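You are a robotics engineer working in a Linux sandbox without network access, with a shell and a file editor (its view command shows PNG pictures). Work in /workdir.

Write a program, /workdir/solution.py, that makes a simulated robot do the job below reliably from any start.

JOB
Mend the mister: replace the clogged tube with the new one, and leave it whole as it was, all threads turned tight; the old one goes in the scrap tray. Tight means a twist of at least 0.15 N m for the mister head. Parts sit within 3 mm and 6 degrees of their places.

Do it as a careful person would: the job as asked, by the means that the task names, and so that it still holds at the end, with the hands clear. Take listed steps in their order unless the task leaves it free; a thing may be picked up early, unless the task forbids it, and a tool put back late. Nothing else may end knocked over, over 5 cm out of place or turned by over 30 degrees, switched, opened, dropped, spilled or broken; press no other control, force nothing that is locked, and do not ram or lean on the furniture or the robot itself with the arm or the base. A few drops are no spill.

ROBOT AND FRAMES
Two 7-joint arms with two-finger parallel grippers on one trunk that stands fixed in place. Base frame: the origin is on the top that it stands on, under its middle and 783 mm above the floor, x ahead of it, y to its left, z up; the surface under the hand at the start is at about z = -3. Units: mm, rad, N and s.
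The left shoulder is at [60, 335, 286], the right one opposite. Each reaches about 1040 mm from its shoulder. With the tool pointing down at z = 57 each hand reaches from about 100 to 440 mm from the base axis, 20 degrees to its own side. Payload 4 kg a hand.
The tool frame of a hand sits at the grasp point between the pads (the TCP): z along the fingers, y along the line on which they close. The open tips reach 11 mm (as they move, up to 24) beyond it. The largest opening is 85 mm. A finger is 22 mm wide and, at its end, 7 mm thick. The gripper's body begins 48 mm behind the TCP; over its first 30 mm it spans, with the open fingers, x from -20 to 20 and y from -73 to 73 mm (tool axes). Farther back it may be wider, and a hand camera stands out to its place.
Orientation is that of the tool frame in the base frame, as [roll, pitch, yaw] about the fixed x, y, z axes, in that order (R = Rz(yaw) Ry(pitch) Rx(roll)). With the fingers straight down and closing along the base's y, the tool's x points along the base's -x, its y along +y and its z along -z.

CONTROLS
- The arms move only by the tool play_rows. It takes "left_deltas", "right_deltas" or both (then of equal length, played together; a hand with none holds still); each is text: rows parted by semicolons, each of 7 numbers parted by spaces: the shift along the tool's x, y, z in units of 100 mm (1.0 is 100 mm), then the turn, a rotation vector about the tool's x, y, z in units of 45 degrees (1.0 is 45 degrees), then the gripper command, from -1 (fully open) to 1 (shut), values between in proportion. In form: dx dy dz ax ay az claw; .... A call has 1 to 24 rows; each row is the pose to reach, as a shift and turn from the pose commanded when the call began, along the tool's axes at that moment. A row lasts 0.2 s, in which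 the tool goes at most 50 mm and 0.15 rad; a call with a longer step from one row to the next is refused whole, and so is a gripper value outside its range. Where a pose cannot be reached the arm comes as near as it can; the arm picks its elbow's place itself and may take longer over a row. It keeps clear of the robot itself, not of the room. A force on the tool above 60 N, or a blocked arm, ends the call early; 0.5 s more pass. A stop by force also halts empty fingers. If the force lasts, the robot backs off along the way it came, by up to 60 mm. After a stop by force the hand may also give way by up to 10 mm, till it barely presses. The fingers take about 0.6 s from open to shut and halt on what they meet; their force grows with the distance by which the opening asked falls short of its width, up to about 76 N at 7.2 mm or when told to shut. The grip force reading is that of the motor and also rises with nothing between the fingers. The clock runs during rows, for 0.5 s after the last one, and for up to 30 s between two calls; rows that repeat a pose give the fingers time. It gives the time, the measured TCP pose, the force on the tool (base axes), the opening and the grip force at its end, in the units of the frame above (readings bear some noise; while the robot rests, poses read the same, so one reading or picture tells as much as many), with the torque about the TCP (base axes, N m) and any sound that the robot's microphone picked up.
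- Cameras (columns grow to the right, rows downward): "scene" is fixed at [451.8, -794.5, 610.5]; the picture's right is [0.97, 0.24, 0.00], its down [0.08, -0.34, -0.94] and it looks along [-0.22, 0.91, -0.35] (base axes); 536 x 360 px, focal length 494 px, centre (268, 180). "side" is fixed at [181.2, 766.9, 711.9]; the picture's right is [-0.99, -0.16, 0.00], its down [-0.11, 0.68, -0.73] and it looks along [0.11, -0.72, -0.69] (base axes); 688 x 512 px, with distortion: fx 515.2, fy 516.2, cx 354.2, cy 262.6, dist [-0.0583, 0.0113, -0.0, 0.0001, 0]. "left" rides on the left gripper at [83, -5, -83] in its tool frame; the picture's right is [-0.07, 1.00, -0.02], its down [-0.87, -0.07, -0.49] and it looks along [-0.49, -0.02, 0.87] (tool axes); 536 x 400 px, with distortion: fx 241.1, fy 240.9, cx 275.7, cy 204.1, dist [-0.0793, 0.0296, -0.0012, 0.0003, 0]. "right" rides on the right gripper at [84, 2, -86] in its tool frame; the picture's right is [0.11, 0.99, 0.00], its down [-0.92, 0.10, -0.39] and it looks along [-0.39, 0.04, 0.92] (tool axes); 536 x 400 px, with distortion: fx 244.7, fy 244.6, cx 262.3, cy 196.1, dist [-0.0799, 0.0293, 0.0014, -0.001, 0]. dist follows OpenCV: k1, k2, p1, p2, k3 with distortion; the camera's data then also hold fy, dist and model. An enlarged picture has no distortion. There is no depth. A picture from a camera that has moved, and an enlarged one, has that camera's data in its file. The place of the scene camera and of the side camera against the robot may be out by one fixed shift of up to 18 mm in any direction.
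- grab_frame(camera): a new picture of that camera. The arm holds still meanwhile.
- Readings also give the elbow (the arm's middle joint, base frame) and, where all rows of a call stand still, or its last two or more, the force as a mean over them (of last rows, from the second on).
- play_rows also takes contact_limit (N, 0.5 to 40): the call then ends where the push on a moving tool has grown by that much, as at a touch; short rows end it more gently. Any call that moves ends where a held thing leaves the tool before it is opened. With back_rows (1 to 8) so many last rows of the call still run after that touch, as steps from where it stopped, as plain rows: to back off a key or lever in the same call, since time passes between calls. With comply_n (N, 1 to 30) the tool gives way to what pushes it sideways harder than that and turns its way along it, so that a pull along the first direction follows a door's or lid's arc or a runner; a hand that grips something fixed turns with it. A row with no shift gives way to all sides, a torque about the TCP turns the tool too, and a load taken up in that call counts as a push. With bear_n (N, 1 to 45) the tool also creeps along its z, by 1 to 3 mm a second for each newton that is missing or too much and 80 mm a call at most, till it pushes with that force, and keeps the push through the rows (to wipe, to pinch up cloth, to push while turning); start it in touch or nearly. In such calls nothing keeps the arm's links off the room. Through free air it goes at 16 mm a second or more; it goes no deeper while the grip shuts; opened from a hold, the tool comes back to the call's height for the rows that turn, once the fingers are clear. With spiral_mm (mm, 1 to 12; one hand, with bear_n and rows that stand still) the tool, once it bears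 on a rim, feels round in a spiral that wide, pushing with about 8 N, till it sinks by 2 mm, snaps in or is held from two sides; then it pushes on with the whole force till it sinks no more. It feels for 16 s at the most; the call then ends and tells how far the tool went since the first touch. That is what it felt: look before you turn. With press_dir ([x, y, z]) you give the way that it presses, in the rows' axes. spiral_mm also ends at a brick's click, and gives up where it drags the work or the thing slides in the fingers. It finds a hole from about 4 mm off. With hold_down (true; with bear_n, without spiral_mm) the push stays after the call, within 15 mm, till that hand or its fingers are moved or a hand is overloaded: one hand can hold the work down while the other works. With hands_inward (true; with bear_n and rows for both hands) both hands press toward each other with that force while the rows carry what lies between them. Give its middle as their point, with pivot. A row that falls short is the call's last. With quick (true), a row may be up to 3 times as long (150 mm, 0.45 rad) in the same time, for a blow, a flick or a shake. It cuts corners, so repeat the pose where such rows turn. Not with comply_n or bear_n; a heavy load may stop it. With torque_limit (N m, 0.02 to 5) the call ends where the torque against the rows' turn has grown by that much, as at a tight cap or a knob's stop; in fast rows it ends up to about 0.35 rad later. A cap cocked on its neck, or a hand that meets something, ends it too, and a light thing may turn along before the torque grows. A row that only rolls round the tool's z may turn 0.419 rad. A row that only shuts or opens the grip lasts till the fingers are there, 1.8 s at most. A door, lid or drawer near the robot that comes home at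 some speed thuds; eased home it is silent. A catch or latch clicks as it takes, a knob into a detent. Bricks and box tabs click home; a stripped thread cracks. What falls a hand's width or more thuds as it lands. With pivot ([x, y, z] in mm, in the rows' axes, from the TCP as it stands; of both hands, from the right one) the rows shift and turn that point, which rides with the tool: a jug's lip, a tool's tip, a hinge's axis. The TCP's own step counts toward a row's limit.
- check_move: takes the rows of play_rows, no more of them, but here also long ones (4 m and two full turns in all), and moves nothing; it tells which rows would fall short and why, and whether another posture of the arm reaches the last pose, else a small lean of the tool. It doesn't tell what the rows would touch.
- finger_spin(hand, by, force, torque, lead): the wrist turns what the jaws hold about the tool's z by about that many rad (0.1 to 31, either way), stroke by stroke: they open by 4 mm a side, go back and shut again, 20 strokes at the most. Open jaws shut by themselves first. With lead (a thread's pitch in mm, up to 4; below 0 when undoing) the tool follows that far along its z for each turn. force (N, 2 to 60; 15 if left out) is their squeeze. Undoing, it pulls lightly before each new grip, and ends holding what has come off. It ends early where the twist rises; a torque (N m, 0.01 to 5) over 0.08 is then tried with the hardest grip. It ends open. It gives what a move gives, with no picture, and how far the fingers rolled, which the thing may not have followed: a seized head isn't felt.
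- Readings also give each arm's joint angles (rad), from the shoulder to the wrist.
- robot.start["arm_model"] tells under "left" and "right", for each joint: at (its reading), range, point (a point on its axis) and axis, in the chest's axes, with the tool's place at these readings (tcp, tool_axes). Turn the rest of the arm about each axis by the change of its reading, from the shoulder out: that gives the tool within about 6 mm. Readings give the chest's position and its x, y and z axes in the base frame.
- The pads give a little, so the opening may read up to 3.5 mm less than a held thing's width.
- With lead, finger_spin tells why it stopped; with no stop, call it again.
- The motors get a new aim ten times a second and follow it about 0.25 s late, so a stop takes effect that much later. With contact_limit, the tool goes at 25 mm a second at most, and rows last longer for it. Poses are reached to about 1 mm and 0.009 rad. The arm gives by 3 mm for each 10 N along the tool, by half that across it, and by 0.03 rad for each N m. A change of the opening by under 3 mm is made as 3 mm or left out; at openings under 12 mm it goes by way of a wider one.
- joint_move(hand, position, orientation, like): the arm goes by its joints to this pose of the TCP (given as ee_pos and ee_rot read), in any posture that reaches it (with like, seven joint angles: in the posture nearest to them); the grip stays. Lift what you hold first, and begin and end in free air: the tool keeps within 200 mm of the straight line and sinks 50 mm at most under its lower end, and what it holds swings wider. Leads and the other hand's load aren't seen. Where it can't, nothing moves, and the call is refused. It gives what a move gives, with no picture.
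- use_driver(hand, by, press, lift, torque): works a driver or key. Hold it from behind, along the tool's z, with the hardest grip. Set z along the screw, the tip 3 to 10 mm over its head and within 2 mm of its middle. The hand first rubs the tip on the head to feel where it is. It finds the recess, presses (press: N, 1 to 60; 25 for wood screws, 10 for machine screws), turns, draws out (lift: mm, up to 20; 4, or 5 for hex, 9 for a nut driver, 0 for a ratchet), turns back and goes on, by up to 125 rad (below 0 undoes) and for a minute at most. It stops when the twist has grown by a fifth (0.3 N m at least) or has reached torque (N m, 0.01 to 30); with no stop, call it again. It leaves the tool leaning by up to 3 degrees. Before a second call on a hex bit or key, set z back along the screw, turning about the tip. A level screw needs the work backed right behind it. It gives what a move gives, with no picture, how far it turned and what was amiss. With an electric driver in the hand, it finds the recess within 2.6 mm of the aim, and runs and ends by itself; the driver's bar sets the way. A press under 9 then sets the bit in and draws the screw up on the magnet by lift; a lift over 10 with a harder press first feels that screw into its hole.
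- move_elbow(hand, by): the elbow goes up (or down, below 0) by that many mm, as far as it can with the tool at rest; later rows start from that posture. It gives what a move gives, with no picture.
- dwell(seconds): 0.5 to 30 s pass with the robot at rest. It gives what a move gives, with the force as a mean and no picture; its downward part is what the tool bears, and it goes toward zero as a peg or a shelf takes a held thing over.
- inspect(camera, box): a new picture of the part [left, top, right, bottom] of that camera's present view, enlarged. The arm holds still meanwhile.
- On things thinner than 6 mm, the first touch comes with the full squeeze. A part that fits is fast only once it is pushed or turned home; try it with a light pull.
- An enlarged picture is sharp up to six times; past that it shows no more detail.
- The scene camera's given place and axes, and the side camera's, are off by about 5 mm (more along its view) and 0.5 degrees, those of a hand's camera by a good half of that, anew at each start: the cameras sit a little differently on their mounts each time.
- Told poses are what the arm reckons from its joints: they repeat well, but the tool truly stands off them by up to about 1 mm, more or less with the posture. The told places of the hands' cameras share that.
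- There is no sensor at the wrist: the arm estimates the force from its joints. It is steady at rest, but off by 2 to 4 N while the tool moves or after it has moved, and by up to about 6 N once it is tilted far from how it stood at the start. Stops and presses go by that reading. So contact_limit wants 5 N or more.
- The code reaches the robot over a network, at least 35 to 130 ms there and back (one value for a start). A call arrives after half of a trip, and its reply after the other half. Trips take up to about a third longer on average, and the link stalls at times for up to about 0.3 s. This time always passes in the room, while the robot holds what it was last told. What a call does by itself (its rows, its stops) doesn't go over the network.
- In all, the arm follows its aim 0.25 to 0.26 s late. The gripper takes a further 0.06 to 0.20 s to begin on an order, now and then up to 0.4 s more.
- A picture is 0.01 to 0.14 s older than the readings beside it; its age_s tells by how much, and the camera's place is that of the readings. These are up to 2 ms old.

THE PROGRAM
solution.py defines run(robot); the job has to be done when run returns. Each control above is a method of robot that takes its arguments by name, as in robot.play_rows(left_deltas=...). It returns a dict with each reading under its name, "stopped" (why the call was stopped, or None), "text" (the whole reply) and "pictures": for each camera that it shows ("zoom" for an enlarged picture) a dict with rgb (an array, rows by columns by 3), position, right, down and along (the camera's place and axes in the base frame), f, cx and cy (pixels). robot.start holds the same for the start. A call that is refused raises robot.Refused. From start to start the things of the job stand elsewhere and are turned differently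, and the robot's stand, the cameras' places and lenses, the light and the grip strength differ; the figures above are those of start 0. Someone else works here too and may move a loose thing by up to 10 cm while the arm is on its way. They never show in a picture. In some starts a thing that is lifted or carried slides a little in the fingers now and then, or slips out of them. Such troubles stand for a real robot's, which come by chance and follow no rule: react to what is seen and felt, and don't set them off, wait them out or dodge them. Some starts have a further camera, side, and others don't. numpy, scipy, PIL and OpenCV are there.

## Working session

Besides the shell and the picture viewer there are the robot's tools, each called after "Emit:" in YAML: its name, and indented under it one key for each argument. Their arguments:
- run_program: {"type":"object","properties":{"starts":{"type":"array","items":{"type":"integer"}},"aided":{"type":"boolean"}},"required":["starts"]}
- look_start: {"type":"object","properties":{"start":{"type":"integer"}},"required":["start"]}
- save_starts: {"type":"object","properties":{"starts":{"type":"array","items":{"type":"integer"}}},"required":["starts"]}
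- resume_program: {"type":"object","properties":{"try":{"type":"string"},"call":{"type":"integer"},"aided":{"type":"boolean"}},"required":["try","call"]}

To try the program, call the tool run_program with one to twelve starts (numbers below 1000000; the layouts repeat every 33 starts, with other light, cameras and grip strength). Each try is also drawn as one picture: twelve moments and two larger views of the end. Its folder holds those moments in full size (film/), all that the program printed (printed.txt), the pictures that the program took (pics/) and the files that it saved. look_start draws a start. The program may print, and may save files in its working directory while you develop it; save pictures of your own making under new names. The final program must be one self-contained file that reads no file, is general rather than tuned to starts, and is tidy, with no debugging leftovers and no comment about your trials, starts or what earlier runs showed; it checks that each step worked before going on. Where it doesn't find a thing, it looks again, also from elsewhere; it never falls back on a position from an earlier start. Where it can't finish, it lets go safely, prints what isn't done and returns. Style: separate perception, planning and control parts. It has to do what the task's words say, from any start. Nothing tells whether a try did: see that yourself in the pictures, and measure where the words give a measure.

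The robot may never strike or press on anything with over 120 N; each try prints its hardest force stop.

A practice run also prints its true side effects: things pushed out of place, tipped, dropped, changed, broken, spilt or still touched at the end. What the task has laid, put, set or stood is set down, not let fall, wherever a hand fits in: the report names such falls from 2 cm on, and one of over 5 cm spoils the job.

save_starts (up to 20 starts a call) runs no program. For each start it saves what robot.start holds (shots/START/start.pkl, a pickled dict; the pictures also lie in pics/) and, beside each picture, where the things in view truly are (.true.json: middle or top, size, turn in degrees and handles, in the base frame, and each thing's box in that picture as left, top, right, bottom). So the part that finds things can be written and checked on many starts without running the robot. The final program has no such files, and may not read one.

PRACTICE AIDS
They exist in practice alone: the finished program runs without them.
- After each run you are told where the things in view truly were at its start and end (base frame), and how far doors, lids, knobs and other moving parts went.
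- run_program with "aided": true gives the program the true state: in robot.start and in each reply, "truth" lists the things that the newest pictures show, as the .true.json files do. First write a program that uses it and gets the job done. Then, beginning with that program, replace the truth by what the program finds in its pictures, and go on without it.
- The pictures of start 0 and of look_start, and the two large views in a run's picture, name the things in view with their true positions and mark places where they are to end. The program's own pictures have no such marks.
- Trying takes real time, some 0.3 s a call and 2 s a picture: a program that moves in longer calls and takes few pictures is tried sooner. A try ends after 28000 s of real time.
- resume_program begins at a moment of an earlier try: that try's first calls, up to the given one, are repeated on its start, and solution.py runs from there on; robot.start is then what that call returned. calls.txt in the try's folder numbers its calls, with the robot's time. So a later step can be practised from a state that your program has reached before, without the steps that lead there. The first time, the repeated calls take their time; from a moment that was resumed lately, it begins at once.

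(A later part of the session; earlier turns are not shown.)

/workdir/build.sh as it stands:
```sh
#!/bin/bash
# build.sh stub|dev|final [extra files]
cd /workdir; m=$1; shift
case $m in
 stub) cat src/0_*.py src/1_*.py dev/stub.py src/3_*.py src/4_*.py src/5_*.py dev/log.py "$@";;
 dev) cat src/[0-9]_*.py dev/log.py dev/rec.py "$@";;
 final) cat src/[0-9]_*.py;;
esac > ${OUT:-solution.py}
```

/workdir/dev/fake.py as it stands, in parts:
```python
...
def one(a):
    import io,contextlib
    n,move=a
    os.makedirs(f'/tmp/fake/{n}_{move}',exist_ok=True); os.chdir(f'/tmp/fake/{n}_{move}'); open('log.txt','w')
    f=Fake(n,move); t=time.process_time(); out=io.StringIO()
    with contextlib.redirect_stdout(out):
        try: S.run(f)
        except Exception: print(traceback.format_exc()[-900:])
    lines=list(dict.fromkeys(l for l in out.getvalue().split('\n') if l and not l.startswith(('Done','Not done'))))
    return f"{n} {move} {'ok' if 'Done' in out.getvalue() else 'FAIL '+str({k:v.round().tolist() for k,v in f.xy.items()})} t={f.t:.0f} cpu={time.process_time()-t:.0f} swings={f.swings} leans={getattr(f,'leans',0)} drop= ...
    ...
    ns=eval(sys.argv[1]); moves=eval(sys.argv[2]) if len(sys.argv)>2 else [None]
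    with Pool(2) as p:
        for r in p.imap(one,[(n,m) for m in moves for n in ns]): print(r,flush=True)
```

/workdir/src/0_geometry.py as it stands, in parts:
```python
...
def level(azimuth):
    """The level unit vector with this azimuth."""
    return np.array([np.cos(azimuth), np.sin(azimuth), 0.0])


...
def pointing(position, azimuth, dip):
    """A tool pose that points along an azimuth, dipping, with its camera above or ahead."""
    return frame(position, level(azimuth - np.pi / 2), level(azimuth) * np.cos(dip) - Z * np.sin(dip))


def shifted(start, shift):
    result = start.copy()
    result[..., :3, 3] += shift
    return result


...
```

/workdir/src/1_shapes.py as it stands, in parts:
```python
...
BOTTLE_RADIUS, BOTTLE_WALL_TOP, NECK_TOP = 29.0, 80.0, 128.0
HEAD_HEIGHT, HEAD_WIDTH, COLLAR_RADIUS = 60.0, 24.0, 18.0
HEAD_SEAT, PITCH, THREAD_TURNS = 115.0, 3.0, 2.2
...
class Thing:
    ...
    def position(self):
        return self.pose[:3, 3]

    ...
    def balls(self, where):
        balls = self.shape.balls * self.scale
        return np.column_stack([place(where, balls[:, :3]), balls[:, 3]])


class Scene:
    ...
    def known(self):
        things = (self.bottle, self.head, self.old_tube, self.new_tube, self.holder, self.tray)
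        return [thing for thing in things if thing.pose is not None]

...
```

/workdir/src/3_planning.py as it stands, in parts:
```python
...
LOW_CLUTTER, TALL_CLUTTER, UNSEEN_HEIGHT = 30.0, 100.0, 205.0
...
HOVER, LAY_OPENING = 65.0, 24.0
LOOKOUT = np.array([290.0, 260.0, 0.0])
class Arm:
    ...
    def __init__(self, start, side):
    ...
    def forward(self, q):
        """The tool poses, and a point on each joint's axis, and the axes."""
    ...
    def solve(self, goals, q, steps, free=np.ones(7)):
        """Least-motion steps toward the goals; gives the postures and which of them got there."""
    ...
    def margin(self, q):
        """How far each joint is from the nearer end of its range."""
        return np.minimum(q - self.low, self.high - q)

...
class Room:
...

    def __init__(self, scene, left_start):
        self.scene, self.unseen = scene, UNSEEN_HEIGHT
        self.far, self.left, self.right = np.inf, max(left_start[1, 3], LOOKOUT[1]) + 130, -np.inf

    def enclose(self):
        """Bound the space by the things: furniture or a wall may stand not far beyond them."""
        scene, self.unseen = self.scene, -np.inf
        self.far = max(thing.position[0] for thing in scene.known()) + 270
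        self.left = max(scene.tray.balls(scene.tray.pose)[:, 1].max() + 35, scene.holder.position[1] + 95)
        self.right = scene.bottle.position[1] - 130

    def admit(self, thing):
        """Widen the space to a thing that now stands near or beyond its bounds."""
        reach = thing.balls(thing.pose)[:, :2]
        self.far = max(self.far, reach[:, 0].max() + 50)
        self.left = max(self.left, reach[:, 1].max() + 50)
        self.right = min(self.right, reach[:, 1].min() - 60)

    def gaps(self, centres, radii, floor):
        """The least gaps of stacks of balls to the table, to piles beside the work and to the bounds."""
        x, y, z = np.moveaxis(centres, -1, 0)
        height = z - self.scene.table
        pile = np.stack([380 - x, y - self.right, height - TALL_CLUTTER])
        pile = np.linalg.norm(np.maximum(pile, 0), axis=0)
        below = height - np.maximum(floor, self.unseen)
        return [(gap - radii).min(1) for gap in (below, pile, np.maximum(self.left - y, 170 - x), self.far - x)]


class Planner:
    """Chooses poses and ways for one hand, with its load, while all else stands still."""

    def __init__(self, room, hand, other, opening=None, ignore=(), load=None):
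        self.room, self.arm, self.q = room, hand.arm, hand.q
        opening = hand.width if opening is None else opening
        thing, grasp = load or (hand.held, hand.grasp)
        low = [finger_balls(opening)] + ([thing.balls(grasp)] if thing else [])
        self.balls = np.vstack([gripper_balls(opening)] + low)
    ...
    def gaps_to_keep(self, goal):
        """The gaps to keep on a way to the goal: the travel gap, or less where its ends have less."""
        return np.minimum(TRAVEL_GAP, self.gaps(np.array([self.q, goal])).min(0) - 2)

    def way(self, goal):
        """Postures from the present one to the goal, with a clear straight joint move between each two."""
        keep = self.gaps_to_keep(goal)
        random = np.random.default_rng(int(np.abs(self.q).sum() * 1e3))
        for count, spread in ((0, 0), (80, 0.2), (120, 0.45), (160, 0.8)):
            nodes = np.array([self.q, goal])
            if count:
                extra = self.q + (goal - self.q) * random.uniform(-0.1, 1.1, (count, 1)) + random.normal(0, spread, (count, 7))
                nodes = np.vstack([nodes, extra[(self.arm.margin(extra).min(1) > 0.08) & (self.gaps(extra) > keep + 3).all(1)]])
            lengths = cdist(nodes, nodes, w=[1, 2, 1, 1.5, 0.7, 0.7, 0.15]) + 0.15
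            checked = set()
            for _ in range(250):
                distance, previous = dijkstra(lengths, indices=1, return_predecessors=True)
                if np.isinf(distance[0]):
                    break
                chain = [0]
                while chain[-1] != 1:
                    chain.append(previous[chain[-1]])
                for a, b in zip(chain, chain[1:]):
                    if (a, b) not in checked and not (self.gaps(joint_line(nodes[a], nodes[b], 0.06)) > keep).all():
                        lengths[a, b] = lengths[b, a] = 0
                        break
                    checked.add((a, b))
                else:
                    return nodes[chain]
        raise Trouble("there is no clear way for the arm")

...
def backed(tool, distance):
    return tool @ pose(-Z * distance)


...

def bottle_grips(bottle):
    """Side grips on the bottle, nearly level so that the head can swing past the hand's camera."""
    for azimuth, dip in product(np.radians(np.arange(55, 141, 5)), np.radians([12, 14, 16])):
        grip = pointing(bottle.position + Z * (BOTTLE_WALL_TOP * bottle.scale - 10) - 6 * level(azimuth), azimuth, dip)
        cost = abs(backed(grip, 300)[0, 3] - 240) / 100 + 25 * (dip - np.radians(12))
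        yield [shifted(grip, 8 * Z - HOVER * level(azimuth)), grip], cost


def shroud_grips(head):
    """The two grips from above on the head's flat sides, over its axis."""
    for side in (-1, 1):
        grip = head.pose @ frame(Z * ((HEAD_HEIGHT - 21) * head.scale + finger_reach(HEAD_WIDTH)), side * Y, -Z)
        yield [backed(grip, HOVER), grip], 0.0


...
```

```bash
cd /workdir && python - <<'E'
p='/workdir/src/3_planning.py'; s=open(p).read()
i=s.index("    def __init__(self, scene, left_start):"); j=s.index("class Planner:")
s=s[:i]+'''    def __init__(self, scene, left_start):
        self.scene, self.unseen, self.far = scene, UNSEEN_HEIGHT, np.inf
        self.left_corner = np.array([170, max(left_start[1, 3], LOOKOUT[1]) + 130])
        self.right_corner = np.array([0.0, 0.0])

    def enclose(self):
        """Bound the space by the things: a wall, furniture at the left or piles at the right may stand just beyond."""
        scene, self.unseen = self.scene, -np.inf
        bottle, tray = scene.bottle.position, scene.tray.balls(scene.tray.pose)
        self.far = max(thing.position[0] for thing in scene.known()) + 270
        self.left_corner = np.array([min(170, tray[:, 0].mean()), max(tray[:, 1].max() + 35, scene.holder.position[1] + 75)])
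        self.right_corner = np.array([max(360, bottle[0] + 55), bottle[1] - 175])

    def admit(self, thing):
        """Widen the space to a thing that now stands near or beyond its bounds."""
        if (thing.position[:2] > self.left_corner - (0, 60)).all():
            self.left_corner[1] = thing.position[1] + 60

    def gaps(self, centres, radii, floor):
        """The least gaps of stacks of balls to the table and to the three bounds."""
        x, y, z = np.moveaxis(centres, -1, 0)
        height = z - self.scene.table
        below = height - np.maximum(floor, self.unseen)
        left = box_distance([self.left_corner[0] - x, self.left_corner[1] - y])
        right = box_distance([self.right_corner[0] - x, y - self.right_corner[1], height - TALL_CLUTTER])
        return [(gap - radii).min(1) for gap in (below, right, left, self.far - x)]


def box_distance(outside):
    """The signed distance from a box, given how far a point lies outside each of its faces."""
    return np.linalg.norm(np.maximum(outside, 0), axis=0) + np.minimum(np.max(outside, axis=0), 0)


'''+s[j:]
i=s.index("    def way(self, goal):"); j=s.index("            lengths = cdist(")
s=s[:i]+'''    def detours(self, goal, count, spread):
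        """Random postures between the present one and the goal, with the tool raised and drawn to the middle."""
        random = np.random.default_rng(count + int(np.abs(self.q).sum() * 1e3))
        share = np.clip(random.uniform(-0.2, 1.2, (count, 1)), 0, 1)
        q = self.q + (goal - self.q) * share + random.normal(0, spread, (count, 7)) * random.uniform(0, 1, (count, 1))
        tools = self.arm.forward(q)[0]
        middle = LOOKOUT + Z * (self.scene.table + 370) + random.normal(0, 70, (count, 3))
        return self.arm.solve(shifted(tools, (middle - tools[:, :3, 3]) * random.uniform(0, 1, (count, 3))), q, 5)[0]

    def way(self, goal):
        """Postures from the present one to the goal, with a clear straight joint move between each two."""
        keep = self.gaps_to_keep(goal)
        for count, spread in ((0, 0), (80, 0.3), (160, 0.7), (240, 1.2)):
            nodes = np.array([self.q, goal])
            if count:
                extra = self.detours(goal, count, spread)
                nodes = np.vstack([nodes, extra[(self.arm.margin(extra).min(1) > 0.08) & (self.gaps(extra) > keep + 3).all(1)]])
'''+s[j:]
s=s.replace("lengths = cdist(nodes, nodes, w=[1, 2, 1, 1.5, 0.7, 0.7, 0.15]) + 0.15","lengths = cdist(nodes, nodes, w=[1, 2, 1, 1.5, 0.7, 0.7, 0.15]) ** (1 + spread) + 0.3")
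i=s.index("def bottle_grips"); j=s.index("def shroud_grips")
s=s[:i]+'''def bottle_grips(bottle):
    """Side grips on the bottle, so nearly level that the nozzle can swing past the hand's camera."""
    height = min(74, BOTTLE_WALL_TOP * bottle.scale - 3)
    for azimuth, dip in product(np.radians(np.arange(55, 141, 5)), np.radians([12, 14, 16])):
        if 6 + 80 * np.cos(dip) - 100 * np.sin(dip) > min(NOZZLE_REACH * bottle.scale + 7, 63):
            grip = pointing(bottle.position + Z * height - 6 * level(azimuth), azimuth, dip)
            yield [shifted(grip, 8 * Z - HOVER * level(azimuth)), grip], abs(backed(grip, 300)[0, 3] - 240) / 100 + 10 * dip


'''+s[j:]
open(p,'w').write(s)
p='/workdir/src/1_shapes.py'; s=open(p).read()
s=s.replace("HEAD_HEIGHT, HEAD_WIDTH, COLLAR_RADIUS = 60.0, 24.0, 18.0","HEAD_HEIGHT, HEAD_WIDTH, NOZZLE_REACH = 60.0, 24.0, 51.5")
open(p,'w').write(s)
E
time python dev/fake.py "range(33)" "[None,1]" | awk '{printf "%s%s", $0, (length($0)<62 && NR%2? " || " : "\n")}' | sed 's/swings/sw/g; s/leans=//g; s/None/-/g'
```

```text
0 - FAIL {'b': [310.0, 132.0], 'h': [378.0, 268.0], 't': [297.0, 335.0]} t=100 cpu=2 sw=3 0 drop=-1 workdir/dev/fake.py", line 87, in one
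        try: S.run(f)
             ~~~~~^^^ ||       File "/tmp/sol_2617.py", line 1167, in run
        step() ||         ~~~~^^
      File "/tmp/sol_2617.py", line 1039, in park_head ||         route = self.bring(lambda: parking_places(scene), "stand the mister head")
      File "/tmp/sol_2617.py", line 955, in bring ||         route = self.go(left, tool_choices(), what, **options)
      File "/tmp/sol_2617.py", line 901, in go ||         hand.travel(self.plan(hand), posture)
        ~~~~~~~~~~~^^^^^^^^^^^^^^^^^^^^^^^^^^ ||       File "/tmp/sol_2617.py", line 864, in travel
        way = planner.way(goal) ||       File "/tmp/sol_2617.py", line 589, in way
        extra = self.detours(goal, count, spread) ||       File "/tmp/sol_2617.py", line 580, in detours
        middle = LOOKOUT + Z * (self.scene.table + 370) + random.normal(0, 70, (count, 3))
                                ^^^^^^^^^^
    AttributeError: 'Planner' object has no attribute 'scene' || 1 - FAIL {'b': [357.0, 219.0], 'h': [348.0, 366.0], 't': [231.0, 374.0]} t=98 cpu=3 sw=3 0 drop=-1 workdir/dev/fake.py", line 87, in one
        try: S.run(f) ||              ~~~~~^^^
      File "/tmp/sol_2617.py", line 1167, in run ||         step()
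        ~~~~^^ ||       File "/tmp/sol_2617.py", line 1039, in park_head
        route = self.bring(lambda: parking_places(scene), "stand the mister head")
      File "/tmp/sol_2617.py", line 955, in bring
        route = self.go(left, tool_choices(), what, **options)
      File "/tmp/sol_2617.py", line 901, in go
        hand.travel(self.plan(hand), posture) ||         ~~~~~~~~~~~^^^^^^^^^^^^^^^^^^^^^^^^^^
      File "/tmp/sol_2617.py", line 864, in travel ||         way = planner.way(goal)
      File "/tmp/sol_2617.py", line 589, in way ||         extra = self.detours(goal, count, spread)
      File "/tmp/sol_2617.py", line 580, in detours ||         middle = LOOKOUT + Z * (self.scene.table + 370) + random.normal(0, 70, (count, 3))
                                ^^^^^^^^^^ ||     AttributeError: 'Planner' object has no attribute 'scene'
2 - FAIL {'b': [312.0, 206.0], 'h': [275.0, 397.0], 't': [202.0, 367.0]} t=127 cpu=3 sw=5 [38] drop=-1 tray, tube, left.grasp), "lay the tube in the tray", tray, opening=LAY_OPENING)
      File "/tmp/sol_2617.py", line 953, in bring
        route = self.reach(left, target, tool_choices, what, **options)
      File "/tmp/sol_2617.py", line 920, in reach
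        route, before = self.go(hand, choices(), what, **options), thing.pose
                        ~~~~~~~^^^^^^^^^^^^^^^^^^^^^^^^^^^^^^^^^^
      File "/tmp/sol_2617.py", line 901, in go ||         hand.travel(self.plan(hand), posture)
        ~~~~~~~~~~~^^^^^^^^^^^^^^^^^^^^^^^^^^ ||       File "/tmp/sol_2617.py", line 864, in travel
        way = planner.way(goal) ||       File "/tmp/sol_2617.py", line 589, in way
        extra = self.detours(goal, count, spread) ||       File "/tmp/sol_2617.py", line 580, in detours
        middle = LOOKOUT + Z * (self.scene.table + 370) + random.normal(0, 70, (count, 3))
                                ^^^^^^^^^^
    AttributeError: 'Planner' object has no attribute 'scene' || 3 - FAIL {'b': [340.0, 193.0], 'h': [283.0, 321.0], 't': [188.0, 323.0]} t=131 cpu=3 sw=4 [38] drop=-1 tray, tube, left.grasp), "lay the tube in the tray", tray, opening=LAY_OPENING)
      File "/tmp/sol_2617.py", line 953, in bring ||         route = self.reach(left, target, tool_choices, what, **options)
      File "/tmp/sol_2617.py", line 920, in reach ||         route, before = self.go(hand, choices(), what, **options), thing.pose
                        ~~~~~~~^^^^^^^^^^^^^^^^^^^^^^^^^^^^^^^^^^
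      File "/tmp/sol_2617.py", line 901, in go
        hand.travel(self.plan(hand), posture) ||         ~~~~~~~~~~~^^^^^^^^^^^^^^^^^^^^^^^^^^
      File "/tmp/sol_2617.py", line 864, in travel ||         way = planner.way(goal)
      File "/tmp/sol_2617.py", line 589, in way ||         extra = self.detours(goal, count, spread)
      File "/tmp/sol_2617.py", line 580, in detours ||         middle = LOOKOUT + Z * (self.scene.table + 370) + random.normal(0, 70, (count, 3))
                                ^^^^^^^^^^ ||     AttributeError: 'Planner' object has no attribute 'scene'
4 - FAIL {'b': [279.0, 337.0], 'h': [334.0, 535.0], 't': [239.0, 546.0]} t=104 cpu=2 sw=4 0 drop=-1 workdir/dev/fake.py", line 87, in one
        try: S.run(f)
             ~~~~~^^^ ||       File "/tmp/sol_2617.py", line 1167, in run
        step() ||         ~~~~^^
      File "/tmp/sol_2617.py", line 1039, in park_head ||         route = self.bring(lambda: parking_places(scene), "stand the mister head")
      File "/tmp/sol_2617.py", line 955, in bring ||         route = self.go(left, tool_choices(), what, **options)
      File "/tmp/sol_2617.py", line 901, in go ||         hand.travel(self.plan(hand), posture)
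        ~~~~~~~~~~~^^^^^^^^^^^^^^^^^^^^^^^^^^ ||       File "/tmp/sol_2617.py", line 864, in travel
        way = planner.way(goal) ||       File "/tmp/sol_2617.py", line 589, in way
        extra = self.detours(goal, count, spread) ||       File "/tmp/sol_2617.py", line 580, in detours
        middle = LOOKOUT + Z * (self.scene.table + 370) + random.normal(0, 70, (count, 3))
                                ^^^^^^^^^^
    AttributeError: 'Planner' object has no attribute 'scene' || 5 - FAIL {'b': [236.0, 219.0], 'h': [232.0, 483.0], 't': [154.0, 427.0]} t=142 cpu=3 sw=5 [50] drop=-1 tray, tube, left.grasp), "lay the tube in the tray", tray, opening=LAY_OPENING)
      File "/tmp/sol_2617.py", line 953, in bring ||         route = self.reach(left, target, tool_choices, what, **options)
      File "/tmp/sol_2617.py", line 920, in reach ||         route, before = self.go(hand, choices(), what, **options), thing.pose
                        ~~~~~~~^^^^^^^^^^^^^^^^^^^^^^^^^^^^^^^^^^
      File "/tmp/sol_2617.py", line 901, in go
        hand.travel(self.plan(hand), posture) ||         ~~~~~~~~~~~^^^^^^^^^^^^^^^^^^^^^^^^^^
      File "/tmp/sol_2617.py", line 864, in travel ||         way = planner.way(goal)
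      File "/tmp/sol_2617.py", line 589, in way ||         extra = self.detours(goal, count, spread)
      File "/tmp/sol_2617.py", line 580, in detours ||         middle = LOOKOUT + Z * (self.scene.table + 370) + random.normal(0, 70, (count, 3))
                                ^^^^^^^^^^ ||     AttributeError: 'Planner' object has no attribute 'scene'
6 - FAIL {'b': [260.0, 351.0], 'h': [242.0, 537.0], 't': [138.0, 531.0]} t=128 cpu=3 sw=4 [38] drop=-1 tray, tube, left.grasp), "lay the tube in the tray", tray, opening=LAY_OPENING)
      File "/tmp/sol_2617.py", line 953, in bring
        route = self.reach(left, target, tool_choices, what, **options)
      File "/tmp/sol_2617.py", line 920, in reach
        route, before = self.go(hand, choices(), what, **options), thing.pose
                        ~~~~~~~^^^^^^^^^^^^^^^^^^^^^^^^^^^^^^^^^^
      File "/tmp/sol_2617.py", line 901, in go ||         hand.travel(self.plan(hand), posture)
        ~~~~~~~~~~~^^^^^^^^^^^^^^^^^^^^^^^^^^ ||       File "/tmp/sol_2617.py", line 864, in travel
        way = planner.way(goal) ||       File "/tmp/sol_2617.py", line 589, in way
        extra = self.detours(goal, count, spread) ||       File "/tmp/sol_2617.py", line 580, in detours
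        middle = LOOKOUT + Z * (self.scene.table + 370) + random.normal(0, 70, (count, 3))
                                ^^^^^^^^^^
    AttributeError: 'Planner' object has no attribute 'scene' || 7 - FAIL {'b': [273.0, 78.0], 'h': [351.0, 187.0], 't': [248.0, 268.0]} t=106 cpu=2 sw=3 0 drop=-1 workdir/dev/fake.py", line 87, in one
        try: S.run(f) ||              ~~~~~^^^
      File "/tmp/sol_2617.py", line 1167, in run ||         step()
        ~~~~^^ ||       File "/tmp/sol_2617.py", line 1039, in park_head
        route = self.bring(lambda: parking_places(scene), "stand the mister head")
      File "/tmp/sol_2617.py", line 955, in bring
        route = self.go(left, tool_choices(), what, **options)
      File "/tmp/sol_2617.py", line 901, in go
        hand.travel(self.plan(hand), posture) ||         ~~~~~~~~~~~^^^^^^^^^^^^^^^^^^^^^^^^^^
      File "/tmp/sol_2617.py", line 864, in travel ||         way = planner.way(goal)
      File "/tmp/sol_2617.py", line 589, in way ||         extra = self.detours(goal, count, spread)
      File "/tmp/sol_2617.py", line 580, in detours ||         middle = LOOKOUT + Z * (self.scene.table + 370) + random.normal(0, 70, (count, 3))
                                ^^^^^^^^^^ ||     AttributeError: 'Planner' object has no attribute 'scene'
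8 - FAIL {'b': [213.0, 90.0], 'h': [316.0, 243.0], 't': [188.0, 308.0]} t=133 cpu=3 sw=5 [38] drop=-1 tray, tube, left.grasp), "lay the tube in the tray", tray, opening=LAY_OPENING)
      File "/tmp/sol_2617.py", line 953, in bring
        route = self.reach(left, target, tool_choices, what, **options)
      File "/tmp/sol_2617.py", line 920, in reach
        route, before = self.go(hand, choices(), what, **options), thing.pose
                        ~~~~~~~^^^^^^^^^^^^^^^^^^^^^^^^^^^^^^^^^^
      File "/tmp/sol_2617.py", line 901, in go ||         hand.travel(self.plan(hand), posture)
        ~~~~~~~~~~~^^^^^^^^^^^^^^^^^^^^^^^^^^ ||       File "/tmp/sol_2617.py", line 864, in travel
        way = planner.way(goal) ||       File "/tmp/sol_2617.py", line 589, in way
        extra = self.detours(goal, count, spread) ||       File "/tmp/sol_2617.py", line 580, in detours
        middle = LOOKOUT + Z * (self.scene.table + 370) + random.normal(0, 70, (count, 3))
                                ^^^^^^^^^^
    AttributeError: 'Planner' object has no attribute 'scene' || 9 - FAIL {'b': [328.0, 149.0], 'h': [341.0, 266.0], 't': [239.0, 274.0]} t=102 cpu=2 sw=3 0 drop=-1 workdir/dev/fake.py", line 87, in one
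        try: S.run(f) ||              ~~~~~^^^
      File "/tmp/sol_2617.py", line 1167, in run ||         step()
        ~~~~^^ ||       File "/tmp/sol_2617.py", line 1039, in park_head
        route = self.bring(lambda: parking_places(scene), "stand the mister head")
      File "/tmp/sol_2617.py", line 955, in bring
        route = self.go(left, tool_choices(), what, **options)
      File "/tmp/sol_2617.py", line 901, in go
        hand.travel(self.plan(hand), posture) ||         ~~~~~~~~~~~^^^^^^^^^^^^^^^^^^^^^^^^^^
      File "/tmp/sol_2617.py", line 864, in travel ||         way = planner.way(goal)
      File "/tmp/sol_2617.py", line 589, in way ||         extra = self.detours(goal, count, spread)
      File "/tmp/sol_2617.py", line 580, in detours ||         middle = LOOKOUT + Z * (self.scene.table + 370) + random.normal(0, 70, (count, 3))
                                ^^^^^^^^^^ ||     AttributeError: 'Planner' object has no attribute 'scene'
10 - FAIL {'b': [258.0, 158.0], 'h': [283.0, 332.0], 't': [183.0, 311.0]} t=133 cpu=3 sw=5 [38] drop=-1 tray, tube, left.grasp), "lay the tube in the tray", tray, opening=LAY_OPENING)
      File "/tmp/sol_2617.py", line 953, in bring
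        route = self.reach(left, target, tool_choices, what, **options)
      File "/tmp/sol_2617.py", line 920, in reach
        route, before = self.go(hand, choices(), what, **options), thing.pose
                        ~~~~~~~^^^^^^^^^^^^^^^^^^^^^^^^^^^^^^^^^^
      File "/tmp/sol_2617.py", line 901, in go ||         hand.travel(self.plan(hand), posture)
        ~~~~~~~~~~~^^^^^^^^^^^^^^^^^^^^^^^^^^ ||       File "/tmp/sol_2617.py", line 864, in travel
        way = planner.way(goal) ||       File "/tmp/sol_2617.py", line 589, in way
        extra = self.detours(goal, count, spread) ||       File "/tmp/sol_2617.py", line 580, in detours
        middle = LOOKOUT + Z * (self.scene.table + 370) + random.normal(0, 70, (count, 3))
                                ^^^^^^^^^^
    AttributeError: 'Planner' object has no attribute 'scene' || 11 - FAIL {'b': [282.0, 56.0], 'h': [218.0, 157.0], 't': [200.0, 293.0]} t=132 cpu=3 sw=4 [65] drop=-1 tray, tube, left.grasp), "lay the tube in the tray", tray, opening=LAY_OPENING)
      File "/tmp/sol_2617.py", line 953, in bring ||         route = self.reach(left, target, tool_choices, what, **options)
      File "/tmp/sol_2617.py", line 920, in reach ||         route, before = self.go(hand, choices(), what, **options), thing.pose
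                        ~~~~~~~^^^^^^^^^^^^^^^^^^^^^^^^^^^^^^^^^^
      File "/tmp/sol_2617.py", line 901, in go
        hand.travel(self.plan(hand), posture) ||         ~~~~~~~~~~~^^^^^^^^^^^^^^^^^^^^^^^^^^
      File "/tmp/sol_2617.py", line 864, in travel ||         way = planner.way(goal)
      File "/tmp/sol_2617.py", line 589, in way ||         extra = self.detours(goal, count, spread)
      File "/tmp/sol_2617.py", line 580, in detours ||         middle = LOOKOUT + Z * (self.scene.table + 370) + random.normal(0, 70, (count, 3))
                                ^^^^^^^^^^ ||     AttributeError: 'Planner' object has no attribute 'scene'
12 - FAIL {'b': [340.0, 203.0], 'h': [346.0, 411.0], 't': [248.0, 372.0]} t=106 cpu=2 sw=3 0 drop=-1 workdir/dev/fake.py", line 87, in one
        try: S.run(f)
             ~~~~~^^^ ||       File "/tmp/sol_2617.py", line 1167, in run
        step() ||         ~~~~^^
      File "/tmp/sol_2617.py", line 1039, in park_head ||         route = self.bring(lambda: parking_places(scene), "stand the mister head")
      File "/tmp/sol_2617.py", line 955, in bring ||         route = self.go(left, tool_choices(), what, **options)
      File "/tmp/sol_2617.py", line 901, in go ||         hand.travel(self.plan(hand), posture)
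        ~~~~~~~~~~~^^^^^^^^^^^^^^^^^^^^^^^^^^ ||       File "/tmp/sol_2617.py", line 864, in travel
        way = planner.way(goal) ||       File "/tmp/sol_2617.py", line 589, in way
        extra = self.detours(goal, count, spread) ||       File "/tmp/sol_2617.py", line 580, in detours
        middle = LOOKOUT + Z * (self.scene.table + 370) + random.normal(0, 70, (count, 3))
                                ^^^^^^^^^^
    AttributeError: 'Planner' object has no attribute 'scene' || 13 - FAIL {'b': [284.0, 157.0], 'h': [347.0, 312.0], 't': [259.0, 322.0]} t=99 cpu=2 sw=3 0 drop=-1 workdir/dev/fake.py", line 87, in one
        try: S.run(f) ||              ~~~~~^^^
      File "/tmp/sol_2617.py", line 1167, in run ||         step()
        ~~~~^^ ||       File "/tmp/sol_2617.py", line 1039, in park_head
        route = self.bring(lambda: parking_places(scene), "stand the mister head")
      File "/tmp/sol_2617.py", line 955, in bring
        route = self.go(left, tool_choices(), what, **options)
      File "/tmp/sol_2617.py", line 901, in go
        hand.travel(self.plan(hand), posture) ||         ~~~~~~~~~~~^^^^^^^^^^^^^^^^^^^^^^^^^^
      File "/tmp/sol_2617.py", line 864, in travel ||         way = planner.way(goal)
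      File "/tmp/sol_2617.py", line 589, in way ||         extra = self.detours(goal, count, spread)
< truncated lines 165-626 >
..._choices(), what, **options)
      File "/tmp/sol_2617.py", line 901, in go ||         hand.travel(self.plan(hand), posture)
        ~~~~~~~~~~~^^^^^^^^^^^^^^^^^^^^^^^^^^ ||       File "/tmp/sol_2617.py", line 864, in travel
        way = planner.way(goal) ||       File "/tmp/sol_2617.py", line 589, in way
        extra = self.detours(goal, count, spread) ||       File "/tmp/sol_2617.py", line 580, in detours
        middle = LOOKOUT + Z * (self.scene.table + 370) + random.normal(0, 70, (count, 3))
                                ^^^^^^^^^^
    AttributeError: 'Planner' object has no attribute 'scene' || 20 1 FAIL {'b': [248.0, 47.0], 'h': [354.0, 153.0], 't': [235.0, 269.0]} t=95 cpu=2 sw=2 0 drop=-1 workdir/dev/fake.py", line 87, in one
        try: S.run(f) ||              ~~~~~^^^
      File "/tmp/sol_2617.py", line 1167, in run ||         step()
        ~~~~^^ ||       File "/tmp/sol_2617.py", line 1039, in park_head
        route = self.bring(lambda: parking_places(scene), "stand the mister head")
      File "/tmp/sol_2617.py", line 955, in bring
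        route = self.go(left, tool_choices(), what, **options)
      File "/tmp/sol_2617.py", line 901, in go
        hand.travel(self.plan(hand), posture) ||         ~~~~~~~~~~~^^^^^^^^^^^^^^^^^^^^^^^^^^
      File "/tmp/sol_2617.py", line 864, in travel ||         way = planner.way(goal)
      File "/tmp/sol_2617.py", line 589, in way ||         extra = self.detours(goal, count, spread)
      File "/tmp/sol_2617.py", line 580, in detours ||         middle = LOOKOUT + Z * (self.scene.table + 370) + random.normal(0, 70, (count, 3))
                                ^^^^^^^^^^ ||     AttributeError: 'Planner' object has no attribute 'scene'
21 1 FAIL {'b': [331.0, 39.0], 'h': [313.0, 213.0], 't': [203.0, 306.0]} t=106 cpu=2 sw=2 0 drop=-1 workdir/dev/fake.py", line 87, in one
        try: S.run(f)
             ~~~~~^^^ ||       File "/tmp/sol_2617.py", line 1167, in run
        step() ||         ~~~~^^
      File "/tmp/sol_2617.py", line 1039, in park_head ||         route = self.bring(lambda: parking_places(scene), "stand the mister head")
      File "/tmp/sol_2617.py", line 955, in bring ||         route = self.go(left, tool_choices(), what, **options)
      File "/tmp/sol_2617.py", line 901, in go ||         hand.travel(self.plan(hand), posture)
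        ~~~~~~~~~~~^^^^^^^^^^^^^^^^^^^^^^^^^^ ||       File "/tmp/sol_2617.py", line 864, in travel
        way = planner.way(goal) ||       File "/tmp/sol_2617.py", line 589, in way
        extra = self.detours(goal, count, spread) ||       File "/tmp/sol_2617.py", line 580, in detours
        middle = LOOKOUT + Z * (self.scene.table + 370) + random.normal(0, 70, (count, 3))
                                ^^^^^^^^^^
    AttributeError: 'Planner' object has no attribute 'scene' || 22 1 FAIL {'b': [279.0, 457.0], 'h': [223.0, 558.0], 't': [113.0, 582.0]} t=18 cpu=0 sw=2 0 drop=-1 ^^^^^^^^^^^^^^^^^^^^^^^^^^^^^^^^^^^^^^^^^^^^^^^^^^^^^^^^^^^^^^^^^^
      File "/tmp/sol_2617.py", line 932, in grip ||         route = self.reach(hand, thing, choices, f"grip the {thing.name}", **options)
      File "/tmp/sol_2617.py", line 920, in reach ||         route, before = self.go(hand, choices(), what, **options), thing.pose
                        ~~~~~~~^^^^^^^^^^^^^^^^^^^^^^^^^^^^^^^^^^
      File "/tmp/sol_2617.py", line 901, in go
        hand.travel(self.plan(hand), posture) ||         ~~~~~~~~~~~^^^^^^^^^^^^^^^^^^^^^^^^^^
      File "/tmp/sol_2617.py", line 864, in travel ||         way = planner.way(goal)
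      File "/tmp/sol_2617.py", line 589, in way ||         extra = self.detours(goal, count, spread)
      File "/tmp/sol_2617.py", line 580, in detours ||         middle = LOOKOUT + Z * (self.scene.table + 370) + random.normal(0, 70, (count, 3))
                                ^^^^^^^^^^ ||     AttributeError: 'Planner' object has no attribute 'scene'
23 1 FAIL {'b': [247.0, 79.0], 'h': [309.0, 210.0], 't': [207.0, 279.0]} t=109 cpu=2 sw=2 0 drop=-1 workdir/dev/fake.py", line 87, in one
        try: S.run(f)
             ~~~~~^^^ ||       File "/tmp/sol_2617.py", line 1167, in run
        step() ||         ~~~~^^
      File "/tmp/sol_2617.py", line 1039, in park_head ||         route = self.bring(lambda: parking_places(scene), "stand the mister head")
      File "/tmp/sol_2617.py", line 955, in bring ||         route = self.go(left, tool_choices(), what, **options)
      File "/tmp/sol_2617.py", line 901, in go ||         hand.travel(self.plan(hand), posture)
        ~~~~~~~~~~~^^^^^^^^^^^^^^^^^^^^^^^^^^ ||       File "/tmp/sol_2617.py", line 864, in travel
        way = planner.way(goal) ||       File "/tmp/sol_2617.py", line 589, in way
        extra = self.detours(goal, count, spread) ||       File "/tmp/sol_2617.py", line 580, in detours
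        middle = LOOKOUT + Z * (self.scene.table + 370) + random.normal(0, 70, (count, 3))
                                ^^^^^^^^^^
    AttributeError: 'Planner' object has no attribute 'scene' || 24 1 FAIL {'b': [269.0, 129.0], 'h': [272.0, 330.0], 't': [172.0, 246.0]} t=106 cpu=2 sw=3 0 drop=-1 workdir/dev/fake.py", line 87, in one
        try: S.run(f) ||              ~~~~~^^^
      File "/tmp/sol_2617.py", line 1167, in run ||         step()
        ~~~~^^ ||       File "/tmp/sol_2617.py", line 1039, in park_head
        route = self.bring(lambda: parking_places(scene), "stand the mister head")
      File "/tmp/sol_2617.py", line 955, in bring
        route = self.go(left, tool_choices(), what, **options)
      File "/tmp/sol_2617.py", line 901, in go
        hand.travel(self.plan(hand), posture) ||         ~~~~~~~~~~~^^^^^^^^^^^^^^^^^^^^^^^^^^
      File "/tmp/sol_2617.py", line 864, in travel ||         way = planner.way(goal)
      File "/tmp/sol_2617.py", line 589, in way ||         extra = self.detours(goal, count, spread)
      File "/tmp/sol_2617.py", line 580, in detours ||         middle = LOOKOUT + Z * (self.scene.table + 370) + random.normal(0, 70, (count, 3))
                                ^^^^^^^^^^ ||     AttributeError: 'Planner' object has no attribute 'scene'
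25 1 FAIL {'b': [391.0, 65.0], 'h': [332.0, 197.0], 't': [245.0, 258.0]} t=28 cpu=1 sw=2 0 drop=-1 ^^^^^^^^^^^^^^^^^^^^^^^^^^^^^^^^^^^^^^^^^^^^^^^^^^^^^^^^^^^^^^^^^^
      File "/tmp/sol_2617.py", line 932, in grip
        route = self.reach(hand, thing, choices, f"grip the {thing.name}", **options)
      File "/tmp/sol_2617.py", line 920, in reach
        route, before = self.go(hand, choices(), what, **options), thing.pose
                        ~~~~~~~^^^^^^^^^^^^^^^^^^^^^^^^^^^^^^^^^^
      File "/tmp/sol_2617.py", line 901, in go ||         hand.travel(self.plan(hand), posture)
        ~~~~~~~~~~~^^^^^^^^^^^^^^^^^^^^^^^^^^ ||       File "/tmp/sol_2617.py", line 864, in travel
        way = planner.way(goal) ||       File "/tmp/sol_2617.py", line 589, in way
        extra = self.detours(goal, count, spread) ||       File "/tmp/sol_2617.py", line 580, in detours
        middle = LOOKOUT + Z * (self.scene.table + 370) + random.normal(0, 70, (count, 3))
                                ^^^^^^^^^^
    AttributeError: 'Planner' object has no attribute 'scene' || 26 1 FAIL {'b': [381.0, 126.0], 'h': [326.0, 287.0], 't': [205.0, 309.0]} t=109 cpu=2 sw=4 0 drop=-1 workdir/dev/fake.py", line 87, in one
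        try: S.run(f) ||              ~~~~~^^^
      File "/tmp/sol_2617.py", line 1167, in run ||         step()
        ~~~~^^ ||       File "/tmp/sol_2617.py", line 1039, in park_head
        route = self.bring(lambda: parking_places(scene), "stand the mister head")
      File "/tmp/sol_2617.py", line 955, in bring
        route = self.go(left, tool_choices(), what, **options)
      File "/tmp/sol_2617.py", line 901, in go
        hand.travel(self.plan(hand), posture) ||         ~~~~~~~~~~~^^^^^^^^^^^^^^^^^^^^^^^^^^
      File "/tmp/sol_2617.py", line 864, in travel ||         way = planner.way(goal)
      File "/tmp/sol_2617.py", line 589, in way ||         extra = self.detours(goal, count, spread)
      File "/tmp/sol_2617.py", line 580, in detours ||         middle = LOOKOUT + Z * (self.scene.table + 370) + random.normal(0, 70, (count, 3))
                                ^^^^^^^^^^ ||     AttributeError: 'Planner' object has no attribute 'scene'
27 1 FAIL {'b': [289.0, 43.0], 'h': [364.0, 70.0], 't': [229.0, 279.0]} t=18 cpu=1 sw=2 0 drop=-1 ^^^^^^^^^^^^^^^^^^^^^^^^^^^^^^^^^^^^^^^^^^^^^^^^^^^^^^^^^^^^^^^^^^
      File "/tmp/sol_2617.py", line 932, in grip
        route = self.reach(hand, thing, choices, f"grip the {thing.name}", **options)
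      File "/tmp/sol_2617.py", line 920, in reach
        route, before = self.go(hand, choices(), what, **options), thing.pose
                        ~~~~~~~^^^^^^^^^^^^^^^^^^^^^^^^^^^^^^^^^^
      File "/tmp/sol_2617.py", line 901, in go ||         hand.travel(self.plan(hand), posture)
        ~~~~~~~~~~~^^^^^^^^^^^^^^^^^^^^^^^^^^ ||       File "/tmp/sol_2617.py", line 864, in travel
        way = planner.way(goal) ||       File "/tmp/sol_2617.py", line 589, in way
        extra = self.detours(goal, count, spread) ||       File "/tmp/sol_2617.py", line 580, in detours
        middle = LOOKOUT + Z * (self.scene.table + 370) + random.normal(0, 70, (count, 3))
                                ^^^^^^^^^^
    AttributeError: 'Planner' object has no attribute 'scene' || 28 1 FAIL {'b': [323.0, 138.0], 'h': [310.0, 378.0], 't': [181.0, 291.0]} t=93 cpu=2 sw=2 0 drop=-1 workdir/dev/fake.py", line 87, in one
        try: S.run(f) ||              ~~~~~^^^
      File "/tmp/sol_2617.py", line 1167, in run ||         step()
        ~~~~^^ ||       File "/tmp/sol_2617.py", line 1039, in park_head
        route = self.bring(lambda: parking_places(scene), "stand the mister head")
      File "/tmp/sol_2617.py", line 955, in bring
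        route = self.go(left, tool_choices(), what, **options)
      File "/tmp/sol_2617.py", line 901, in go
        hand.travel(self.plan(hand), posture) ||         ~~~~~~~~~~~^^^^^^^^^^^^^^^^^^^^^^^^^^
      File "/tmp/sol_2617.py", line 864, in travel ||         way = planner.way(goal)
      File "/tmp/sol_2617.py", line 589, in way ||         extra = self.detours(goal, count, spread)
      File "/tmp/sol_2617.py", line 580, in detours ||         middle = LOOKOUT + Z * (self.scene.table + 370) + random.normal(0, 70, (count, 3))
                                ^^^^^^^^^^ ||     AttributeError: 'Planner' object has no attribute 'scene'
29 1 FAIL {'b': [272.0, 80.0], 'h': [393.0, 266.0], 't': [233.0, 270.0]} t=133 cpu=4 sw=4 [38] drop=-1 tray, tube, left.grasp), "lay the tube in the tray", tray, opening=LAY_OPENING)
      File "/tmp/sol_2617.py", line 953, in bring
        route = self.reach(left, target, tool_choices, what, **options)
      File "/tmp/sol_2617.py", line 920, in reach
        route, before = self.go(hand, choices(), what, **options), thing.pose
                        ~~~~~~~^^^^^^^^^^^^^^^^^^^^^^^^^^^^^^^^^^
      File "/tmp/sol_2617.py", line 901, in go ||         hand.travel(self.plan(hand), posture)
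        ~~~~~~~~~~~^^^^^^^^^^^^^^^^^^^^^^^^^^ ||       File "/tmp/sol_2617.py", line 864, in travel
        way = planner.way(goal) ||       File "/tmp/sol_2617.py", line 589, in way
        extra = self.detours(goal, count, spread) ||       File "/tmp/sol_2617.py", line 580, in detours
        middle = LOOKOUT + Z * (self.scene.table + 370) + random.normal(0, 70, (count, 3))
                                ^^^^^^^^^^
    AttributeError: 'Planner' object has no attribute 'scene' || 30 1 FAIL {'b': [293.0, 136.0], 'h': [417.0, 213.0], 't': [295.0, 324.0]} t=100 cpu=2 sw=3 0 drop=-1 workdir/dev/fake.py", line 87, in one
        try: S.run(f) ||              ~~~~~^^^
      File "/tmp/sol_2617.py", line 1167, in run ||         step()
        ~~~~^^ ||       File "/tmp/sol_2617.py", line 1039, in park_head
        route = self.bring(lambda: parking_places(scene), "stand the mister head")
      File "/tmp/sol_2617.py", line 955, in bring
        route = self.go(left, tool_choices(), what, **options)
      File "/tmp/sol_2617.py", line 901, in go
        hand.travel(self.plan(hand), posture) ||         ~~~~~~~~~~~^^^^^^^^^^^^^^^^^^^^^^^^^^
      File "/tmp/sol_2617.py", line 864, in travel ||         way = planner.way(goal)
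      File "/tmp/sol_2617.py", line 589, in way ||         extra = self.detours(goal, count, spread)
      File "/tmp/sol_2617.py", line 580, in detours ||         middle = LOOKOUT + Z * (self.scene.table + 370) + random.normal(0, 70, (count, 3))
                                ^^^^^^^^^^ ||     AttributeError: 'Planner' object has no attribute 'scene'
31 1 FAIL {'b': [363.0, 161.0], 'h': [397.0, 326.0], 't': [256.0, 307.0]} t=100 cpu=2 sw=3 0 drop=-1 workdir/dev/fake.py", line 87, in one
        try: S.run(f)
             ~~~~~^^^ ||       File "/tmp/sol_2617.py", line 1167, in run
        step() ||         ~~~~^^
      File "/tmp/sol_2617.py", line 1039, in park_head ||         route = self.bring(lambda: parking_places(scene), "stand the mister head")
      File "/tmp/sol_2617.py", line 955, in bring ||         route = self.go(left, tool_choices(), what, **options)
      File "/tmp/sol_2617.py", line 901, in go ||         hand.travel(self.plan(hand), posture)
        ~~~~~~~~~~~^^^^^^^^^^^^^^^^^^^^^^^^^^ ||       File "/tmp/sol_2617.py", line 864, in travel
        way = planner.way(goal) ||       File "/tmp/sol_2617.py", line 589, in way
        extra = self.detours(goal, count, spread) ||       File "/tmp/sol_2617.py", line 580, in detours
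        middle = LOOKOUT + Z * (self.scene.table + 370) + random.normal(0, 70, (count, 3))
                                ^^^^^^^^^^
    AttributeError: 'Planner' object has no attribute 'scene' || 32 1 FAIL {'b': [326.0, 83.0], 'h': [300.0, 283.0], 't': [206.0, 281.0]} t=100 cpu=2 sw=3 0 drop=-1 workdir/dev/fake.py", line 87, in one
        try: S.run(f) ||              ~~~~~^^^
      File "/tmp/sol_2617.py", line 1167, in run ||         step()
        ~~~~^^ ||       File "/tmp/sol_2617.py", line 1039, in park_head
        route = self.bring(lambda: parking_places(scene), "stand the mister head")
      File "/tmp/sol_2617.py", line 955, in bring
        route = self.go(left, tool_choices(), what, **options)
      File "/tmp/sol_2617.py", line 901, in go
        hand.travel(self.plan(hand), posture) ||         ~~~~~~~~~~~^^^^^^^^^^^^^^^^^^^^^^^^^^
      File "/tmp/sol_2617.py", line 864, in travel ||         way = planner.way(goal)
      File "/tmp/sol_2617.py", line 589, in way ||         extra = self.detours(goal, count, spread)
      File "/tmp/sol_2617.py", line 580, in detours ||         middle = LOOKOUT + Z * (self.scene.table + 370) + random.normal(0, 70, (count, 3))
                                ^^^^^^^^^^ ||     AttributeError: 'Planner' object has no attribute 'scene'
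real	1m15.584s
user	2m26.740s
sys	0m1.525s
```

```bash
cd /workdir && sed -i 's/(self.scene.table + 370)/(self.room.scene.table + 370)/' src/3_planning.py && python - <<'E'
p='/workdir/dev/fake.py'; s=open(p).read()
s=s.replace("print(traceback.format_exc()[-900:])","print(' '.join(traceback.format_exc().split())[-260:])")
i=s.index("    with Pool(2)")
s=s[:i]+'''    import re,collections
    with Pool(2) as p: R=p.map(one,[(n,m) for m in moves for n in ns],1)
    open('/tmp/fake/all.txt','w').write('\\n'.join(R))
    bad=[r for r in R if 'FAIL' in r or 'Trying' in r]; print(len(R),'runs',len(bad),'with trouble',sum('FAIL' in r for r in R),'failed')
    for r in bad[:10]: print(r[:420])
    for k in('t','cpu','swings','drop'): print(k,np.percentile([float(re.search(rf' {k}=(\\S+)',r).group(1)) for r in R if 'FAIL' not in r] or [0],[0,50,90,100]),end='; ')
    print(collections.Counter(re.search(r'leans=(\\S+)',r).group(1) for r in R))
'''
open(p,'w').write(s)
E
python dev/fake.py "range(33)" "[None,1]" 2>&1 | tail -25
```

```text
66 runs 4 with trouble 4 failed
5 None FAIL {'b': [236.0, 219.0], 'h': [232.0, 483.0], 't': [154.0, 427.0]} t=147 cpu=13 swings=5 leans=[50] drop=237 Trying to put the clogged tube in the scrap tray: there is no clear way for the arm.
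22 None FAIL {'b': [204.0, 414.0], 'h': [223.0, 558.0], 't': [113.0, 582.0]} t=177 cpu=6 swings=7 leans=[65, 0] drop=15 Trying to put the new tube in: there is no room to put the tube in.
4 1 FAIL {'b': [198.0, 358.0], 'h': [334.0, 535.0], 't': [239.0, 546.0]} t=37 cpu=1 swings=3 leans=0 drop=-1 Trying to take the head off: there is no room to grip the mister head.
5 1 FAIL {'b': [236.0, 219.0], 'h': [232.0, 483.0], 't': [154.0, 427.0]} t=142 cpu=12 swings=5 leans=[50] drop=237 Trying to put the clogged tube in the scrap tray: there is no clear way for the arm.
t [255.  270.5 285.  292. ]; cpu [5. 6. 6. 8.]; swings [ 3.  6.  9. 12.]; drop [10. 16. 23. 29.]; Counter({'[38,': 42, '[50,': 14, '[65,': 3, '[50]': 2, '[-38,': 2, '[-65,': 1, '0': 1, '[-50,': 1})
```

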